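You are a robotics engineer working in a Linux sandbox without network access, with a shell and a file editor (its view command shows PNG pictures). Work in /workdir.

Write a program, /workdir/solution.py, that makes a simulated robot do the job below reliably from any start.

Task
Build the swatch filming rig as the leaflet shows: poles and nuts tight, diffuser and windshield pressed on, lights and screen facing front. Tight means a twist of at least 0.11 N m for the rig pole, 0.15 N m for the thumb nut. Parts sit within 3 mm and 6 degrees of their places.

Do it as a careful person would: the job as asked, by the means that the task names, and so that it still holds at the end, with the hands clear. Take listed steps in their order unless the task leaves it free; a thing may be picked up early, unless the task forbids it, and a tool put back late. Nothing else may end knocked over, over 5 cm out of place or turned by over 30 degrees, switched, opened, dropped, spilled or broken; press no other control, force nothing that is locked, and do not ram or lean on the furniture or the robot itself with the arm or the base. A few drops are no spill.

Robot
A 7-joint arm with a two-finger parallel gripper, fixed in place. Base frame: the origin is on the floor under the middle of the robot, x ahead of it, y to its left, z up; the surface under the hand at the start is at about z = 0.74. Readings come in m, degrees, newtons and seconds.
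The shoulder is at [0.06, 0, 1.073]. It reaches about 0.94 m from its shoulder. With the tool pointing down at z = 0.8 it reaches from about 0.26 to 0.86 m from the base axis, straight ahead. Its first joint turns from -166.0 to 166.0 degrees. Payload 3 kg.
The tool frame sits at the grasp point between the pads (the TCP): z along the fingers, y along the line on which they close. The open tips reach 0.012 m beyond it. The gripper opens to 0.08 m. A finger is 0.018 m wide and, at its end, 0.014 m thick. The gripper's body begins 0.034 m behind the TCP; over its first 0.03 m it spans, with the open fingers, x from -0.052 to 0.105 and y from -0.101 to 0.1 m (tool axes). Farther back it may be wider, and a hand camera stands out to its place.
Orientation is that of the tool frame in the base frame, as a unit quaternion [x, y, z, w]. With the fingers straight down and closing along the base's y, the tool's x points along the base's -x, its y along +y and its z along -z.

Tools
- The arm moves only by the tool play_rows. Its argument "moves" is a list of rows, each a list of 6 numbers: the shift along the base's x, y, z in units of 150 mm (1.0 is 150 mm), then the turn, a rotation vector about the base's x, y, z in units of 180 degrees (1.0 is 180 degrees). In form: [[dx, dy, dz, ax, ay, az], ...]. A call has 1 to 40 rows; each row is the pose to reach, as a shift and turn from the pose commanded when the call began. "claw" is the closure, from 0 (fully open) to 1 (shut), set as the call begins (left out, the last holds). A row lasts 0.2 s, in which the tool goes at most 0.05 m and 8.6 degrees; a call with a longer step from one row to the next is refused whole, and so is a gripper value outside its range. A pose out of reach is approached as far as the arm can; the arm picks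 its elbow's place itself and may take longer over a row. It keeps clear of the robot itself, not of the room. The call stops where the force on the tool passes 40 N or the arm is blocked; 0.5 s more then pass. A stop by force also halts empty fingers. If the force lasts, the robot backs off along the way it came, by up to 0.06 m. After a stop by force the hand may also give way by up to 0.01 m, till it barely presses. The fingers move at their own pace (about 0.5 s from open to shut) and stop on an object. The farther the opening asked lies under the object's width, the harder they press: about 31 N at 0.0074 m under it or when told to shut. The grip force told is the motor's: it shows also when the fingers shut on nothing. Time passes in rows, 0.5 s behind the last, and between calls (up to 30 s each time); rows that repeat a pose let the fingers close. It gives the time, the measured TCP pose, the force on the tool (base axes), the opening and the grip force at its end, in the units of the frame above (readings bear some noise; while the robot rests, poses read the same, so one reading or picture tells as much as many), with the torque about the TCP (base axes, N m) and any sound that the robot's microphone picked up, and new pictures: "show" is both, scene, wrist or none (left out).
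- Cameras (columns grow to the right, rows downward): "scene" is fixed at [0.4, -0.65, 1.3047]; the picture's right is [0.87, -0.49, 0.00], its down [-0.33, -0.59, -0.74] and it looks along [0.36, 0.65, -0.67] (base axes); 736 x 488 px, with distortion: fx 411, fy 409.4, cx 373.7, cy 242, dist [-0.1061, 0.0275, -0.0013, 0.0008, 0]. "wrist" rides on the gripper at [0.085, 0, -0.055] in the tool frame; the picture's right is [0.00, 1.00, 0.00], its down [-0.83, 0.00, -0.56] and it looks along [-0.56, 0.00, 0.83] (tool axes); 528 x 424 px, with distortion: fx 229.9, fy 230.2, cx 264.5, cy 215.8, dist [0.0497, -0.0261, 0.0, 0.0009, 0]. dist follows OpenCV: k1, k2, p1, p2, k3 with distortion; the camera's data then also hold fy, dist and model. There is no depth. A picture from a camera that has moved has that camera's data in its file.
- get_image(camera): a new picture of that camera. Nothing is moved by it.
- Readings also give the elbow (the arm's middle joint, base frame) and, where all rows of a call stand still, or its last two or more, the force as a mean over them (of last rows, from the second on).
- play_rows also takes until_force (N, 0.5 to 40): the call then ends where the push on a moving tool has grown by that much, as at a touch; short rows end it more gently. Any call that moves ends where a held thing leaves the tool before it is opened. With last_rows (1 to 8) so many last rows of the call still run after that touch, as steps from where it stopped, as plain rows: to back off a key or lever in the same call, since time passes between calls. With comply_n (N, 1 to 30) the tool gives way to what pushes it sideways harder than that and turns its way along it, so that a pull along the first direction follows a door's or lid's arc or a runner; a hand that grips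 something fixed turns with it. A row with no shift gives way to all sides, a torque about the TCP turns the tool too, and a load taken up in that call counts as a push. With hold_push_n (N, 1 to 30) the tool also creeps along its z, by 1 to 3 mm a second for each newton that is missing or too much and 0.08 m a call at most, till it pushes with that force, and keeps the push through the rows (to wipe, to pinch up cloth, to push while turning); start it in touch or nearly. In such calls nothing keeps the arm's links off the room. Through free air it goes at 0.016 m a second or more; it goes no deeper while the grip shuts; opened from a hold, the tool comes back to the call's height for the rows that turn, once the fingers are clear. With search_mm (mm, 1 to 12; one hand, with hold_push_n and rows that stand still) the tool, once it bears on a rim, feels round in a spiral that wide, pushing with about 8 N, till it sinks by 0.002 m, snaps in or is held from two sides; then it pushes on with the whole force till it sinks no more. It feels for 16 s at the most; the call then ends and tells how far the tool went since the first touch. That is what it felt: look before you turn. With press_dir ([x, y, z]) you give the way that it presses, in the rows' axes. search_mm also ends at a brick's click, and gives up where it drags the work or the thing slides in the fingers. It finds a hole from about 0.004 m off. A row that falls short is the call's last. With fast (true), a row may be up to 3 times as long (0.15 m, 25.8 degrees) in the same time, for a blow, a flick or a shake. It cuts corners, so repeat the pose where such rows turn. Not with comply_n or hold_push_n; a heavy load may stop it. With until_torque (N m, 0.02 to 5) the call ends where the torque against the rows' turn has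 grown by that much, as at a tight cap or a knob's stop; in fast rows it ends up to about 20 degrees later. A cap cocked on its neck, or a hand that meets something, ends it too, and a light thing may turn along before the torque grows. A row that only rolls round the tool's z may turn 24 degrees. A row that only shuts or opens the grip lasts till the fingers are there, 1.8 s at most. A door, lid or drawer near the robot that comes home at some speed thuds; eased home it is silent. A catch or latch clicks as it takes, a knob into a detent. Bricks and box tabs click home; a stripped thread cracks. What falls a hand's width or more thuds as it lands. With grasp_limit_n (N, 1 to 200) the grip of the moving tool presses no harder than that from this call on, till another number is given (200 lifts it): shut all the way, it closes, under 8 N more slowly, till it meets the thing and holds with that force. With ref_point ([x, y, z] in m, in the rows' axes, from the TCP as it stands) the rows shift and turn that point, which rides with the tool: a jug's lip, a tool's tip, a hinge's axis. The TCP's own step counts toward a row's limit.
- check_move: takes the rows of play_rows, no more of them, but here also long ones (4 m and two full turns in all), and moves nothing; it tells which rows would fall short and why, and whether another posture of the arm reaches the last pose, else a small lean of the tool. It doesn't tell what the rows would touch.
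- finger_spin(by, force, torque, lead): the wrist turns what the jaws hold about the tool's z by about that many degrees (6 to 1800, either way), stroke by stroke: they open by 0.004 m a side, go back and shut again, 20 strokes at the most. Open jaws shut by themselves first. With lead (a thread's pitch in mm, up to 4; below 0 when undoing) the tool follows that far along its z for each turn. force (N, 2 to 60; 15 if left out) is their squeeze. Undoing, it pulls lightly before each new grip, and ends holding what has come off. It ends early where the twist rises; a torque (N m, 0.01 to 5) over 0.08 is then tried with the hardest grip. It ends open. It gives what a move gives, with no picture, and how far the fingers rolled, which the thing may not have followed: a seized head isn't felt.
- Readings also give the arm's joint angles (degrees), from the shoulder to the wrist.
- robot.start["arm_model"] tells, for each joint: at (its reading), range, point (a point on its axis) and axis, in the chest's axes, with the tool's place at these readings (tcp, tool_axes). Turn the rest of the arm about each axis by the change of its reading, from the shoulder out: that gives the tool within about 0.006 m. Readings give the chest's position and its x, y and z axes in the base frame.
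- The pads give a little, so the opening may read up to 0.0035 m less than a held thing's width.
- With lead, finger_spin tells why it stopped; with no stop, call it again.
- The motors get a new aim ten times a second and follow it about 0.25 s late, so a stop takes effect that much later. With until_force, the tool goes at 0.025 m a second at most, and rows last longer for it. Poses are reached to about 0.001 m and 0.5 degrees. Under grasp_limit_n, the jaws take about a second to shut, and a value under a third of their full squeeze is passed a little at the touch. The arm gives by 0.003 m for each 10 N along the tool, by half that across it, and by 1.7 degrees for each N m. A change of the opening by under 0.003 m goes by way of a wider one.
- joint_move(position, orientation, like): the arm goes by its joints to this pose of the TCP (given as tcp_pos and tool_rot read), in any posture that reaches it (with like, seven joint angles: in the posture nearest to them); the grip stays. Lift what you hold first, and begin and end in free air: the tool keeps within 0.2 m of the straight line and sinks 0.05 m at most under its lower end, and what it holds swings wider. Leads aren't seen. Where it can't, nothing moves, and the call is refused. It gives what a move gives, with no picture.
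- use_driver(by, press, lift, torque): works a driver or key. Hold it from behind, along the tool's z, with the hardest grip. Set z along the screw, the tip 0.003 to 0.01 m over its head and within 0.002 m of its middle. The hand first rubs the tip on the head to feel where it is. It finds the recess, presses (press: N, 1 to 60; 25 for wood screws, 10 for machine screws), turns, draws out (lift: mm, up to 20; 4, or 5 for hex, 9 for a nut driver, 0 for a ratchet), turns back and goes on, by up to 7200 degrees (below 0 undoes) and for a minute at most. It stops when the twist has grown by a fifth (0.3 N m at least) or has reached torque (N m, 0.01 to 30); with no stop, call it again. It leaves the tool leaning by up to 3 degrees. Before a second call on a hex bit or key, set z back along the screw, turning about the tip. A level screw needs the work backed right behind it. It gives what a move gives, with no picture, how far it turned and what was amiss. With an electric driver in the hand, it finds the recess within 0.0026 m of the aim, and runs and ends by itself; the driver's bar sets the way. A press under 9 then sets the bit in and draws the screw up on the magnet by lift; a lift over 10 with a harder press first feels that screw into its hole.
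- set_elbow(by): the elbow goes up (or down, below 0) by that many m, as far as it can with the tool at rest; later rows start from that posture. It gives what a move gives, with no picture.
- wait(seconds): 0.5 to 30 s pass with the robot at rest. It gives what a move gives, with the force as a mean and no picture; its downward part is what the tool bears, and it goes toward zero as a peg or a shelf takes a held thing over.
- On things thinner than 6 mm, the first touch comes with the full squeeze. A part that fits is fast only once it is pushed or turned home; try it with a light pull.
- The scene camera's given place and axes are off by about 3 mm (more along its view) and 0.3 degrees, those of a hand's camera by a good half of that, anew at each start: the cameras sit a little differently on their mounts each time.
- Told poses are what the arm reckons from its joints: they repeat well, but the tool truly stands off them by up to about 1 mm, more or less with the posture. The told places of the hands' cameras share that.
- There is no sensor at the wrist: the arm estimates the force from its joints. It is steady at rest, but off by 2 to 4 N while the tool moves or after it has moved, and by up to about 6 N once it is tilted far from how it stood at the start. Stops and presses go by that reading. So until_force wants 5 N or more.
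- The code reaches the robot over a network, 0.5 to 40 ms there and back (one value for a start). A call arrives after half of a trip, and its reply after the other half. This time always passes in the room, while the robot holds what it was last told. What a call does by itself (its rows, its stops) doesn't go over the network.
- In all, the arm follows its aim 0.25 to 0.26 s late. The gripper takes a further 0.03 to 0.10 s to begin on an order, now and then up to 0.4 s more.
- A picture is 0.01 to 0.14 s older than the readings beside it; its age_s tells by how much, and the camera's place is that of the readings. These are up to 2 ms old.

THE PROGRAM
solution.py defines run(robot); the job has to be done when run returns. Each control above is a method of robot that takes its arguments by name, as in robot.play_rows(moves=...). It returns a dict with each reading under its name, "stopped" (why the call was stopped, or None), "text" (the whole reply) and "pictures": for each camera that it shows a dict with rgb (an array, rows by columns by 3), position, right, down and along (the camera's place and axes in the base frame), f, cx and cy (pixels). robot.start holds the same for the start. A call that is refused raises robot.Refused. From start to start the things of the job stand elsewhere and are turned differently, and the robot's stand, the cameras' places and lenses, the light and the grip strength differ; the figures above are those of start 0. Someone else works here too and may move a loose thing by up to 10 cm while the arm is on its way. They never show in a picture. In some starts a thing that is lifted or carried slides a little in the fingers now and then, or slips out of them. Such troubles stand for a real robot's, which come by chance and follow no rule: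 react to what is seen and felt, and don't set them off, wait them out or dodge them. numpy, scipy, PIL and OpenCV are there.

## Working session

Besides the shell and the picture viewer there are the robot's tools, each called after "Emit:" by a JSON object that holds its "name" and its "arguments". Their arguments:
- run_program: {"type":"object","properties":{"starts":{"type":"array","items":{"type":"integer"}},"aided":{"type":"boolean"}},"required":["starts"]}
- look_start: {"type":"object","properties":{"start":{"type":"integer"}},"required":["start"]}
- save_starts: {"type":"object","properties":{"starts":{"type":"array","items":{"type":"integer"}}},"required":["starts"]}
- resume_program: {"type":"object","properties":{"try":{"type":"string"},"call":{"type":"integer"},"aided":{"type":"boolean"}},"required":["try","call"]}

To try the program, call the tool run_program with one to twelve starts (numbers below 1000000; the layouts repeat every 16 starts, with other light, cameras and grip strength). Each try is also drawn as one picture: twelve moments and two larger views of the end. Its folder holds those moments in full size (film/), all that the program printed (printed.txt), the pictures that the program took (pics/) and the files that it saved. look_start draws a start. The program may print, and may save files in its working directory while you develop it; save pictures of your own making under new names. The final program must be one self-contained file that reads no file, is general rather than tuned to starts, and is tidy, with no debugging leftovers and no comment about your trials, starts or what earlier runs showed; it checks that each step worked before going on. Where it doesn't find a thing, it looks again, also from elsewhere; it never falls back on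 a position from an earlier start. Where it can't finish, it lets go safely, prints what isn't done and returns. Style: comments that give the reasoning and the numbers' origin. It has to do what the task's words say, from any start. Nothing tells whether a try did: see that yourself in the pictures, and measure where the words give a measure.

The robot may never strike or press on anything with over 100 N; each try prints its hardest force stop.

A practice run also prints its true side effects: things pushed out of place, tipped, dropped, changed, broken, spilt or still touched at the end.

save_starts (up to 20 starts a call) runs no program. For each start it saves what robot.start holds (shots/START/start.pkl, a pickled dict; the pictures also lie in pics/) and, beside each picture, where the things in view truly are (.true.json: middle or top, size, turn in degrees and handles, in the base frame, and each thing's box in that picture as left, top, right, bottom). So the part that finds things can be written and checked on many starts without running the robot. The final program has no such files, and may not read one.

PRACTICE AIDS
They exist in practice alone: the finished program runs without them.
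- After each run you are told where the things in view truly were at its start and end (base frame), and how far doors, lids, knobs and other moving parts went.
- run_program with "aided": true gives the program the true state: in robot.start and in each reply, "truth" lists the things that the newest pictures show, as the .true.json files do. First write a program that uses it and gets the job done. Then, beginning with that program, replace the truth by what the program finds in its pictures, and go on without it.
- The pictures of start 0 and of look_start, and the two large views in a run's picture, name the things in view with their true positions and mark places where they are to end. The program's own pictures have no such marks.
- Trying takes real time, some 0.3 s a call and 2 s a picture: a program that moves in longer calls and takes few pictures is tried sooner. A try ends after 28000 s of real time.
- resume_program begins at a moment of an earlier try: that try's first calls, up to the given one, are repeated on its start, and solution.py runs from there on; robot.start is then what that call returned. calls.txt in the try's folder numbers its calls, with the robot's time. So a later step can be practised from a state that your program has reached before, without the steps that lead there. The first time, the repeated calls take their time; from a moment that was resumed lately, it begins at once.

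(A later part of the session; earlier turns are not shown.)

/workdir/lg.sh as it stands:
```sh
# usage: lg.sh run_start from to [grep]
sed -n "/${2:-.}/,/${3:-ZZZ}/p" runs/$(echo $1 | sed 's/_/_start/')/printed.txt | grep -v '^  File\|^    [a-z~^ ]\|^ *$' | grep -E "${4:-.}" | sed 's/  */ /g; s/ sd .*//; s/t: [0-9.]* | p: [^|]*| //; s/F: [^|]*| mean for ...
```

Emit:
{"name": "resume_program", "arguments": {"try": "020_start35", "call": 49, "aided": true}}

```text
start 35: the program ran to its end; ended at 149 s after 33 calls; force stops 1, the hardest at 40 N; side effects: none; picture: runs/025_start35/film.png
truly, at the start (base frame, m): rig foot middle [0.427, -0.122, 0.756], turned 9.0 degrees; cross bar middle [0.705, -0.122, 0.748], turned -97.0 degrees; ring light middle [0.662, 0.095, 0.749], turned -92.0 degrees; microphone middle [0.806, -0.313, 0.774], turned -13.0 degrees; fill light middle [0.611, -0.273, 0.781], turned -106.0 degrees; colour filter middle [0.728, -0.296, 0.769], turned -75.0 degrees; shutter remote middle [0.68, -0.552, 0.765], turned -6.0 degrees; battery pack middle [0.546, -0.552, 0.757], turned -92.0 degrees; phone middle [0.753, -0.406, 0.819], turned -92.0 degrees; rig pole middle [0.512, 0.228, 0.789], turned -59.0 degrees; rig pole middle [0.493, 0.175, 0.789], turned -129.0 degrees; thumb nut middle [0.54, -0.29, 0.747], turned -106.0 degrees; thumb nut middle [0.452, -0.317, 0.747], turned -90.0 degrees; diffuser ring middle [0.695, 0.269, 0.745], turned 17.0 degrees; foam windshield middle [0.595, -0.407, 0.757], turned -80.0 degrees; parts block middle [0.62, -0.247, 0.749], turned -106.0 degrees
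truly, at the end (base frame, m): rig foot middle [0.429, -0.131, 0.756], turned 9.0 degrees; cross bar middle [0.705, -0.122, 0.748], turned -97.0 degrees; ring light middle [0.662, 0.095, 0.749], turned -92.0 degrees; microphone middle [0.806, -0.313, 0.774], turned -13.0 degrees; fill light middle [0.611, -0.273, 0.781], turned -106.0 degrees; colour filter middle [0.728, -0.296, 0.769], turned -75.0 degrees; shutter remote middle [0.68, -0.552, 0.765], turned -6.0 degrees; battery pack middle [0.546, -0.552, 0.757], turned -92.0 degrees; phone middle [0.753, -0.406, 0.819], turned -92.0 degrees; thumb nut middle [0.54, -0.29, 0.747], turned -106.0 degrees; thumb nut middle [0.452, -0.317, 0.747], turned -90.0 degrees; foam windshield middle [0.595, -0.407, 0.757], turned -80.0 degrees; parts block middle [0.62, -0.247, 0.749], turned -106.0 degrees; filter holder middle [0.728, -0.296, 0.749], turned -75.0 degrees
```

```bash
cd /workdir; sh lg.sh 025_35 "" "" "^X|pick|Error|Trouble|!" 200
```

```text
 pick rig foot 49 cost 2.6 tilt 0 gap 80 [ 0. 79. 19.] [ -7. 18. -0. 160. -0. 2. 74.] [ 7.82 -49.38 0. ] False
X 0 [ 0.1 -1.5 -0.1] F: [0.4, -0.1, 1.8] | gap: 0.08 [0.427, -0.122, 0.756]
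X 1 [ 0.8 -4. -0.1] F: [0.5, 1.0, 1.6] | gap: 0.08 [0.427, -0.122, 0.756]
X 2 [ 1. -5.5 -0.2] F: [0.7, 1.0, 1.6] | gap: 0.08 [0.427, -0.122, 0.756]
X 3 [ 0.6 -7.7 -0.1] F: [0.6, 1.4, 1.0] | gap: 0.08 [0.427, -0.122, 0.756]
X 4 [ 1.1 -9.1 -0.1] F: [-0.3, 4.0, 0.9] | gap: 0.08 [0.427, -0.122, 0.756]
X 5 [ 1.1 -9.2 -0.1] F: [-1.3, 9.1, 1.2] | gap: 0.08 [0.427, -0.122, 0.756]
X 6 [ 1.7 -11.4 0.3] F: [0.4, 9.5, -1.4] | gap: 0.08 [0.427, -0.124, 0.756]
X 7 [ 1.7 -13.3 0.4] F: [1.0, 12.5, 3.0] | gap: 0.08 [0.428, -0.126, 0.756]
X 8 [ 2.1 -15.4 0.9] F: [-0.9, 10.3, 3.6] | gap: 0.08 [0.428, -0.128, 0.756]
X 9 [ 2.5 -17.4 0.6] F: [-0.6, 6.4, 1.5] | gap: 0.08 [0.429, -0.13, 0.756]
 ! 81 play_rows F: [0.3, 1.8, 0.3] | gap: 0.08 | stops so far: 1, the hardest at 40 N | row 3: the force on the tool passed its limit at 40 N (the readings are from after the stop); the c
X 10 [ 2.5 -18.5 1. ] F: [0.3, 1.8, 0.3] | gap: 0.08 | stops so far: 1, the hardest at 40 N [0.429, -0.131, 0.756]
```

```bash
cd /workdir && ls && wc src/*.py && cat src/g_build.py
```

```text
devlib.py
ed.py
last.sh
lf.py
lf2.py
lg.sh
mk0.sh
mk1.sh
mont.py
o1.txt
o2.txt
p2.sh
p6.sh
pics
r3.sh
runs
sh.py
shots
solution.py
src
start0
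t1.py
t2.py
t3.py
t4.py
t5.py
t6.py
t7.py
t8.py
t9.py
tab.py
u0.py
u1.py
u2.py
u3.py
u4.py
u5.py
u6.py
u7.py
u8.py
v1.py
v2.py
v3.py
v4.py
v5.py
w1.py
w2.py
w3.py
worlds.pkl
worlds2.pkl
x_dif.py
   332   1886  14625 src/a_geom.py
   140   1264   8789 src/b_parts.py
    42    127   2049 src/base0.py
   196   1270  10514 src/c_view.py
   204   1250  10502 src/d_arm.py
    43    169   3277 src/dev0.py
   104    403   6791 src/dev1.py
   284   2133  16948 src/e_plan.py
   195   1368  11024 src/f_find.py
   515   2650  24590 src/g_build.py
  2055  12520 109109 total


# ----------------------------------------------------------------------------- looking about

HIGH = 1060.0       # at this height the fingers pass over the leaflet, the tallest thing on the table


class Workplace:
    """What is known of the things on the table, and how the arm gets about and looks at them."""

    def __init__(self, robot):
        self.robot, self.arm, self.kinematics = robot, Arm(robot), Kinematics(robot.start)
        self.mount = Mount(robot.start["pictures"]["wrist"], self.arm.pose)
        self.rig, self.loose, self.fixtures = {}, [], []
        self.borders, self.clutter = [], np.zeros((0, 3))
        self.held, self.width = None, 0
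        self.views, self.stations = [], []

    @property
    def foot(self):
        return self.rig["foot"]

    def bodies(self, *without):
        return [body for body in [*self.rig.values(), *self.loose, *self.fixtures] if body not in without]

    def room(self, *without):
        return Room(self.kinematics, self.bodies(*without), self.borders, self.clutter)

    def check(self, arrived=True):
        if self.held and self.arm.gap < max(self.width - 6, 1.2):
            raise Trouble(f"the {self.held.shape.name} slipped out of the grip")
        if not arrived:
            raise Trouble(f"the arm fell short ({self.arm.reply['stopped']})")

    def move(self, pose, step=30.0, **options):
        self.check(self.arm.move(pose, step, **options))

    def swing(self, pose, posture, halvings=3):
        """Goes by the joints. A long move, or one that the arm won't make, is made in halves."""
        arm = self.arm
        if np.abs(posture - arm.joints).max() < 130:
            arrived = arm.swing(pose, posture)
            self.check(arrived or (halvings and not arm.reply["stopped"]))
            if arrived:
                return
            halvings -= 1
        middle = (arm.joints + posture) / 2
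        self.swing(self.kinematics.forward(middle[None])[0][0], middle, halvings)
        self.swing(pose, posture, halvings)

    def travel(self, pose, posture):
        arm = self.arm
        posture = self.kinematics.follow(pose, posture)[0][0]
        stops = self.room().route(arm.pose, arm.joints, pose, posture, round(arm.gap), self.held)
        if stops is None:
            raise Trouble("there is no clear way for the arm")
        for stop in stops:
            self.swing(*stop)

    def look(self):
        picture = self.robot.get_image(camera="wrist")["pictures"]["wrist"]
        riders = [Body(hand_in_view(round(self.arm.gap)), np.eye(4))] + [self.held] * bool(self.held)
        return View(picture, self.mount, self.arm.pose, [Body(b.shape, self.arm.pose @ b.pose) for b in riders])

    def look_again(self, body, views, **options):
        """One more picture of a body, from another side."""
        target = thinned(body.points, body.shape.radius / 2)
        stop = self.room().viewpoint(target, views, round(self.arm.gap), self.bodies(body), **options)
        if stop:
            self.travel(*stop)
        return self.look()

    def look_round(self, spot, height=HIGH):
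        """Four pictures a quarter turn apart, from as nearly over a spot as reach and room allow."""
        shoulder, room, views = self.kinematics.shoulder, self.room(), []
        spot = spot * (X + Y) + height * Z
        handy = shoulder + 450 * unit((self.foot.middle - shoulder) * (X + Y) if self.rig else X)
        places = [spot + part * (handy - spot) * (X + Y) + up * Z for part in spread(0, 1, 0.1) for up in range(0, 200, 30)]
        places.sort(key=lambda place: norm(place - spot))
        rolls = self.kinematics.limits[:, 6].mean() + np.array([-135, -45, 45, 135])
        for roll in rolls[::1 if self.arm.joints[6] < rolls.mean() else -1]:
            poses = np.array([shift(place) @ turn(Z, bearing(place - shoulder) - roll) @ DOWN for place in places])
            postures, ease = self.kinematics.inverse(poses)
            usable = (ease > 0.6) & (room.clearance(poses, postures, round(self.arm.gap), self.held) >= AMPLE)
            if usable.any():
                self.travel(poses[usable.argmax()], postures[usable.argmax()])
                views.append(self.look())
        return views

    def look_further(self):
        station = self.stations.pop(0)
        self.views += self.look_round(station, max(station[2], HIGH))

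    def sight(self, kind, others, enough=1.0):
        """Finds a thing (with any holder), looking from further stations until it shows well enough."""
        while True:
            rating, found = Search(self.views, (400, 0), 900, self.borders).find(kind, others)
            # With few pictures a look-alike is easily taken for it.
            if rating > min(enough, SURE if self.stations and len(self.views) < 12 else SEEN):
                return found
            if not self.stations:
                raise Trouble(f"the {kind.name} is nowhere to be seen")
            self.look_further()

    def find_part(self, kind):
        holders = [body for body in self.fixtures if any(body.shape is rest.holder for rest in kind.rests)]
        part, *holder = self.sight(kind, self.bodies(*holders))
        self.loose.append(part)
        if holder:
            self.fixtures = [body for body in self.fixtures if body not in holders] + holder

    def find_missing(self):
        """Finds the parts still wanted, the showy ones first, so that they aren't taken for the pale ones."""
        for kind in (RING_LIGHT, BAR, PHONE, FILL_LIGHT, FILTER, NUT, WINDSHIELD, MICROPHONE, REMOTE, BATTERY, POLE,
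                     DIFFUSER):
            known = sum(body.shape is kind for body in self.bodies() + [self.held] * bool(self.held))
            for _ in range(sum(step.kind is kind for step in STEPS) - known):
                self.find_part(kind)

    def stations_along_table(self):
        right, back = turn(Z, bearing(self.fixtures[0].pose[:3, 0]))[:3, :2].T
        return [self.fixtures[0].pose[:3, 3] + x * right - y * back
                for x, y in ((-280, 200), (230, 150), (480, 230), (0, 380), (0, 80), (350, 420), (-300, 420), (450, 0))]

    def survey(self):
        """Finds the foot, the leaflet, the table's edges and the parts, and calibrates the camera."""
        scene = self.robot.start["pictures"]["scene"]
        self.arm.move_by(max(HIGH - self.arm.pose[2, 3], 0) * Z, gap=FULL_GAP)
        self.views = [View(scene, Mount(scene, np.eye(4)), np.eye(4))]
        # Until the walls are known, the hand only goes over its own start and over the foot, which lies ahead.
        self.stations, self.borders = [self.arm.pose[:3, 3] + up * Z for up in (0, 100, 200)], [(-X, -150)]
        self.look_further()
        # Before calibration the pictures agree poorly, but nothing else is as large and dark as the foot.
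        self.rig["foot"], = self.sight(FOOT, [], enough=0.3)
        over_foot = self.look_round(self.foot.middle)
        self.views = self.views[1:] + over_foot
        self.rig["foot"], = self.sight(FOOT, [], enough=0.3)
        calibrate([self.foot], over_foot)

        self.stations.insert(0, self.arm.pose[:3, 3] + 150 * Z)
        picture, = self.sight(LEAFLET_PICTURE, self.bodies())
        leaflet = Body(LEAFLET, picture.pose)
        fit([picture, leaflet], self.views, (2, 2, 1, 0, 0, 1.5), self.bodies())
        self.fixtures, self.borders = [leaflet], table_borders(self.views, leaflet, self.foot)
        self.stations = self.stations_along_table()
        for _ in range(3):
            self.look_further()
        self.find_missing()
        self.clutter = other_things(self.views, self.bodies(), self.borders)

        # Pictures from two heights tell the camera's place from its tilt; close ones also tell the foot's front.
        self.views = self.look_round(self.foot.middle, 900)
        before = self.foot.middle
        self.find_rig()
        calibrate([self.foot], self.views + over_foot * bool(norm(self.foot.middle - before) < 6))

    def still_there(self, bodies):
        """Whether the newest pictures show some bodies about where they were; if so, they are set right."""
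        first, others = Body(bodies[0].shape, bodies[0].pose), self.bodies(bodies[0])
        views = [view for view in best_views(first, self.views, others, 4) if self.in_plain_view(bodies[0], view, 520)]
        if views:
            if settle([first], views, others) < SEEN:
                return False
            change = first.pose @ inv(bodies[0].pose)
            for body in bodies:
                body.pose = change @ body.pose
        return True

    def in_plain_view(self, body, view, reach):
        return norm(view.eye - body.middle) < reach and view.sees(body.points[:30], self.bodies(body)).mean() > 0.6

    def find_rig(self):
        if not self.still_there(list(self.rig.values())):
            change = self.sight(FOOT, self.bodies(*self.rig.values()))[0].pose @ inv(self.foot.pose)
            for body in self.rig.values():
                body.pose = change @ body.pose

    def take_stock(self, near):
        """Checks where the things about a spot are, and finds any that are missing."""
        self.views, self.stations = [], [near, *self.stations_along_table()]
        self.look_further()
        self.find_rig()
        self.loose = [part for part in self.loose if self.still_there([part])]
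        self.find_missing()

    def confirm(self, body, view):
        """Checks that a body shows where it is expected."""
        shifts = np.mgrid[-4:5:2, -4:5:2, :1].reshape(3, -1).T
        if self.in_plain_view(body, view, 400) and rate(body, [view], self.bodies(), shifts).max() < GONE:
            raise Trouble(f"the {body.shape.name} is no longer where it was")


# ----------------------------------------------------------------------------- the work

# Distances and directions by which a part is tried beside its measured place; the fits have 0.5 mm of play.
PECKS = [(0, 0)] + [(0.9, by) for by in (0, 180, 60, 240, 120, 300)] + [
    (1.8, by + back) for by in (0, 30, 150, 60, 120, 90) for back in (0, 180)]


class Builder(Workplace):
    def __init__(self, robot):
        super().__init__(robot)
        self.seats, self.rig_views, self.bias = {"foot": np.eye(4)}, [], np.zeros(6)

    def approach(self, part, plan):
        """Brings the open fingers to a part, measuring it anew at each stage."""
        arm = self.arm

        def tool(back=0.0, up=0.0):
            return shift(up * Z) @ part.pose @ plan.tool @ shift(-back * Z)

        def measure(view):
            self.confirm(part, view)
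            views.append(view)
            turnable = yaw_sector(part.shape, part.pose[2, :3]) > 90
            fit([part], views, (3, 3, 0.4, 0, 0, 4 * turnable), self.bodies())

        views, foreseen = [], self.look()
        foreseen.carrier, foreseen.covers = tool(BACK_OFF), [Body(hand_in_view(round(arm.gap)), tool(BACK_OFF))]
        measure(self.look_again(part, [foreseen]))
        arm.stay(gap=plan.gap)
        self.travel(tool(BACK_OFF, 50), plan.posture)
        measure(self.look())
        self.move(tool(BACK_OFF), 17)
        measure(self.look())
        arm.move(tool(), 4, until_force=8)
        try:
            self.check(norm(difference(arm.pose, tool())[0]) < 2.5)
            measure(self.look())
        except Trouble:
            self.back_off()
            raise
        arm.move(tool())

    def back_off(self):
        """Draws the fingers back and lifts them; returns the pictures from on the way."""
        self.arm.move(self.arm.aim @ shift(-BACK_OFF * Z), 13)
        views = [self.look()]
        self.arm.move_by(50 * Z)
        return views + [self.look()]

    def let_go(self):
        self.held = None
        self.arm.stay(gap=opening(self.width))
        return self.back_off()

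    def shove(self, body, plan):
        arm = self.arm
        self.approach(body, plan)
        start = arm.pose
        arm.move_by(plan.way, 1.5, until_force=30)
        body.pose = shift(difference(start, arm.pose)[0] * (X + Y) - 7 * unit(plan.way)) @ body.pose
        arm.move_by(-5 * unit(plan.way))
        self.back_off()
        self.rig_views = []
        self.take_stock(body.middle)

    def pick(self, part, plan):
        arm, self.width = self.arm, plan.gap - 2 * SLACK
        self.approach(part, plan)
        for _ in range(3):
            # A stop by force halts the fingers too.
            if arm.stay(2, gap=0, grasp_limit_n=60):
                break
        if not max(plan.width - 4.5, 1.2) < arm.gap < max(plan.width, self.width) + 3:
            gap = arm.gap
            self.let_go()
            raise Trouble(f"the fingers shut to {gap:.1f} mm on the {part.shape.name}")
        # The pads centre and align the part; it keeps only its errors within their plane.
        error = inv(arm.pose) @ part.pose @ plan.tool
        self.held = Body(part.shape, shift(error[:3, 3] * (X + Z)) @ turn(rotvec(error) * Y) @ inv(plan.grasp))
        self.width = max(plan.width, arm.gap)
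        self.loose.remove(part)
        self.bias = self.seen_in_hand(self.look())
        self.move(shift(35 * Z) @ arm.aim, 9)

    def seen_in_hand(self, view):
        """By how much the held part seems to be off its place in the hand, in the tool's axes."""
        hand, part = view.covers
        view.covers = [hand]
        moved = fit([Body(part.shape, hand.pose @ self.held.pose)], [view], (2, 0.3, 2, 0.2, 2, 0.2), self.bodies(),
                    hand.pose[:3, :3], hand.pose[:3, 3])
        view.covers = [hand, part]
        return moved

    def allow_for_sliding(self, views):
        slid = [self.seen_in_hand(view) - self.bias for view in views]
        self.note("slid", slid)

    def aim_at(self, goal):
        """Of the turns in which the held part fits its goal, the handiest: its cost, pose and the arm's posture."""
        goals = goal @ self.held.shape.alike
        costs, postures = self.room().costs(goals @ inv(self.held.pose), opening(self.width))
        return costs.min(), goals[costs.argmin()], postures[costs.argmin()]

    def bring(self, goal, out, height):
        """Carries the held part to a height off its goal; returns the goal as turned, and the last pictures."""
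        cost, goal, posture = self.aim_at(goal)
        if np.isinf(cost):
            raise Trouble(f"the {self.held.shape.name} can't be placed as it is held")
        self.travel(shift((height + 35) * out) @ goal @ inv(self.held.pose), posture)
        views = [self.look()]
        self.arm.move_by(-35 * out, 5, until_force=8)
        views.append(self.look())
        self.allow_for_sliding(views)
        return goal, views

    def measure_rig(self):
        """Brings the whole rig into line with the pictures taken since it was last touched."""
        level = shift(*self.foot.pose[:2, 3], TABLE) @ turn(Z, bearing(self.foot.pose[:3, 0])) @ inv(self.foot.pose)
        for body in self.rig.values():
            body.pose = level @ body.pose
        fit(list(self.rig.values()), self.rig_views, (3, 3, 0.4, 0, 0, 2), self.bodies())

    def put_on(self, step):
        """Takes the held part to its seat on the rig, fastens it and checks that it stays there."""
        out = -self.foot.pose[:3, 1] if step.kind is DIFFUSER else Z
        goal, views = self.bring(self.foot.pose @ step.seat, out, step.entry + 10)
        seat = inv(self.foot.pose) @ goal
        self.confirm(self.foot, views[0])
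        self.rig_views += views
        self.measure_rig()
        guides = [self.rig[name] for name in step.guides]
        fit(guides, self.rig_views, (0.5, 0.5, 0.1, 0, 0, 0.5), self.bodies(), widths=(1.5, 1.2, 1))
        goal = guides[0].pose @ inv(self.seats[step.guides[0]]) @ seat
        try:
            if step.kind is DIFFUSER:
                self.press_diffuser(goal)
            else:
                self.insert(step, goal)
        except Trouble:
            self.arm.move_by((step.entry + 15) * out, 4)
            raise
        if step.torque:
            self.screw(step)
        self.rig_views = self.let_go()
        part = self.rig[step.name] = Body(step.kind, goal)
        self.seats[step.name] = seat
        self.rig_views.append(self.look_again(part, self.rig_views))
        self.measure_rig()
        self.note("left", goal)
        found = Body(step.kind, part.pose)
        fit([found], self.rig_views, (2, 2, 2, 2, 2, 2), self.bodies(part))
        if rate(found, self.rig_views, self.bodies(part)) < GONE:
            del self.rig[step.name]
            raise Trouble(f"the {step.name} didn't stay in its place")

    def insert(self, step, goal):
        """Lowers the held part into its seat, or onto the start of its thread."""
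        arm, snaps = self.arm, self.arm.snaps
        seated = goal @ inv(self.held.pose)

        def lower(force):
            arm.move_by((seated[2, 3] - 6 - arm.aim[2, 3]) * Z, 1.2, until_force=force)
            self.check()
            self.note("down", goal)
            return (arm.pose @ self.held.pose - goal)[2, 3]

        # A part that lands on the rim is tried again a little to the side; sliding it would drag the rig.
        rim_height = step.entry
        for radius, direction in PECKS:
            aside = radius * turn(Z, direction)[:3, :3] @ np.cross(Z, seated[:3, 1])
            arm.move_by((seated[2, 3] + rim_height + 2.5 - arm.aim[2, 3]) * Z, 4)
            self.move(shift(aside + (rim_height + 2.5) * Z) @ seated, 4)
            height = lower(6)
            if height < rim_height - 1.3:
                break
            rim_height = max(rim_height, height - 1)
        else:
            raise Trouble(f"the {step.name} didn't go in")
        if not step.torque:
            for force in (10, 18):
                height = lower(force)
                if arm.snaps > snaps if step.kind is WINDSHIELD else height - rim_height + step.entry < 2.5:
                    return
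            raise Trouble(f"the {step.name} stopped {height:.1f} mm short of its seat")

    def press_diffuser(self, goal):
        """Presses the diffuser on until it snaps. The ring light leans back about its peg meanwhile."""
        arm, snaps, ring = self.arm, self.arm.snaps, self.rig["ring light"]
        lever = RING_PEG_END - PEG_LENGTH / 2
        right, up, out = ring.pose[:3, :3].T

        def path(*depths):
            # The wrist gives a little, so that the faces meet 0.7 mm in.
            return [nudged(shift(aside - min(depth, 0.7) * out) @ goal, 0, -np.degrees(max(depth, 0) / lever) * right,
                           carry(ring.pose, (0, -lever, 9))) @ inv(self.held.pose) for depth in depths]

        for radius, direction in PECKS[:1] + PECKS[7:]:
            aside = 0.8 * radius * turn(out, direction)[:3, :3] @ right
            self.move(*path(-5), 3)
            arm.play(path(*spread(-5, 15, 0.8)))
            for depth in range(20, 41, 5):
                if not arm.play(path(*spread(depth - 5, depth, 0.8), depth, depth)) or arm.snaps > snaps:
                    break
            self.note("down", goal)
            arm.play(line(arm.aim, *path(depth - 1)) + path(*spread(0 if arm.snaps > snaps else -5, depth - 1, 1.5)[::-1]))
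            self.check()
            if arm.snaps > snaps:
                return
        raise Trouble("the diffuser didn't snap on")

    def screw(self, step):
        """Turns the held part until it is tight: in long strokes if the hand has room to sweep all round."""
        arm, home = self.arm, self.arm.aim
        poses = np.array([home @ turn(Z, by) for by in range(0, 360, 10)])
        postures = self.kinematics.follow(poses, arm.joints)[0]
        roomy = self.room().clearance(poses, postures, opening(self.width)).min() > 4
        # A nut takes seven turns, a pole three.
        for _ in range(6 if roomy else 100):
            stopped = arm.spin(1500 if roomy else 40, step.torque)
            self.note("spin", home @ self.held.pose)
            if stopped:
                break
            if not roomy:
                arm.move(shift((arm.aim - home)[2, 3] * Z) @ home)
        if "torque asked for" not in str(stopped):
            self.let_go()
            raise Trouble(f"the {step.name} didn't come tight ({stopped})")

    def set_down(self, target):
        kind = self.held.shape
        target, _ = self.bring(target, Z, 8)
        self.arm.move(shift(-0.5 * Z) @ target @ inv(self.held.pose), 1, until_force=5)
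        self.check()
        self.note("set", target)
        self.loose.append(Body(kind, target))
        self.let_go()

    def put_away(self):
        """Sets what is held, or still hangs in the fingers, down on a free spot."""
        kind, room = self.held.shape, self.room()
        if self.arm.gap < 1.2:
            self.held = None
            return
        if self.arm.gap < self.width - 6:
            # It has slid down to a thinner end, such as a pole's stud.
            top = Body(kind, self.arm.pose @ self.held.pose).points[:, 2].max()
            self.held.pose = inv(self.arm.pose) @ shift((self.arm.pose[2, 3] - top) * Z) @ self.arm.pose @ self.held.pose
            self.width = self.arm.gap
        for ups in (kind.steady, [rest.up for rest in kind.rests]):
            targets = [shift(*spot, 0) @ turn(Z, yaw) @ kind.resting(up)
                       for spot in room.free_spots(kind.radius) for up in ups for yaw in range(0, 360, 30)]
            options = [self.aim_at(target)[:2] for target in targets if room.box_gaps(target[None], kind)[0].min() > 12]
            cost, target = min(options, key=lambda option: option[0], default=(np.inf, None))
            if np.isfinite(cost):
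                return self.set_down(target)
        raise Trouble(f"there is no place to set the {kind.name} down")

    def measure_peg(self, microphone):
        """Finds how the standing microphone's square peg is turned; it shows only from low down."""
        views = [self.look()]
        for _ in range(3):
            views.append(self.look_again(microphone, views, elevations=(20, 30)))
            self.confirm(microphone, views[-1])
            fit([microphone], views[1:], (3, 3, 0.4, 0, 0, 0), self.bodies())
        self.note("peg", microphone)

    def make_room_for_screwing(self):
        """Shoves the foot by a few cm if the hand can't stand upright over both its studs."""
        def cost_at(pose):
            return sum(room.grasp_costs(step.kind, pose @ step.seat, False, True)[0].min() for step in STEPS if step.torque)

        room = self.room(self.foot)
        if cost_at(self.foot.pose) > 2 * AWKWARD:
            plan = plan_shove(room, self.foot, cost_at, 40)
            if plan.cost < cost_at(self.foot.pose):
                self.shove(self.foot, plan)

    def advance(self, steps):
        """Makes one move towards the first of a panel's steps that can be taken without much bother."""
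        options = []
        for step in steps:
            options += [(plan_transfer(self.room(part), part, self.foot.pose @ step.seat, bool(step.torque)), step, part)
                        for part in self.loose if part.shape is step.kind and self.prepare(part)]
            plan, chosen, part = min(options, key=lambda option: option[0].cost)
            if plan.cost < 5 * AWKWARD:
                break
        if np.isinf(plan.cost):
            raise Trouble(f"the hand can't get at the {chosen.name} or its place")
        if plan.way is not None:
            return self.shove(part, plan)
        self.pick(part, plan)
        return self.put_on(chosen) if plan.target is None else self.set_down(plan.target)

    def prepare(self, part):
        if part.shape is MICROPHONE and part.pose[2, 2] > 0.9:
            self.measure_peg(part)
        return True

    def recover(self):
        """Frees the hand and finds out how things stand now."""
        near, self.rig_views = self.arm.pose[:3, 3], []
        if self.held:
            self.put_away()
        self.arm.stay(gap=FULL_GAP)
        self.take_stock(near)

    def build(self, panel):
        troubled = False
        for _ in range(8 * len(panel)):
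            steps = [step for step in panel if step.name not in self.rig]
            if not steps:
                return
            try:
                if troubled:
                    self.recover()
                troubled = False
                if len(self.rig) == 1:
                    self.make_room_for_screwing()
                self.advance(steps)
            except Trouble as trouble:
                print(f"Trying again: {trouble}.")
                troubled = True
        raise Trouble("too many tries have failed")
```

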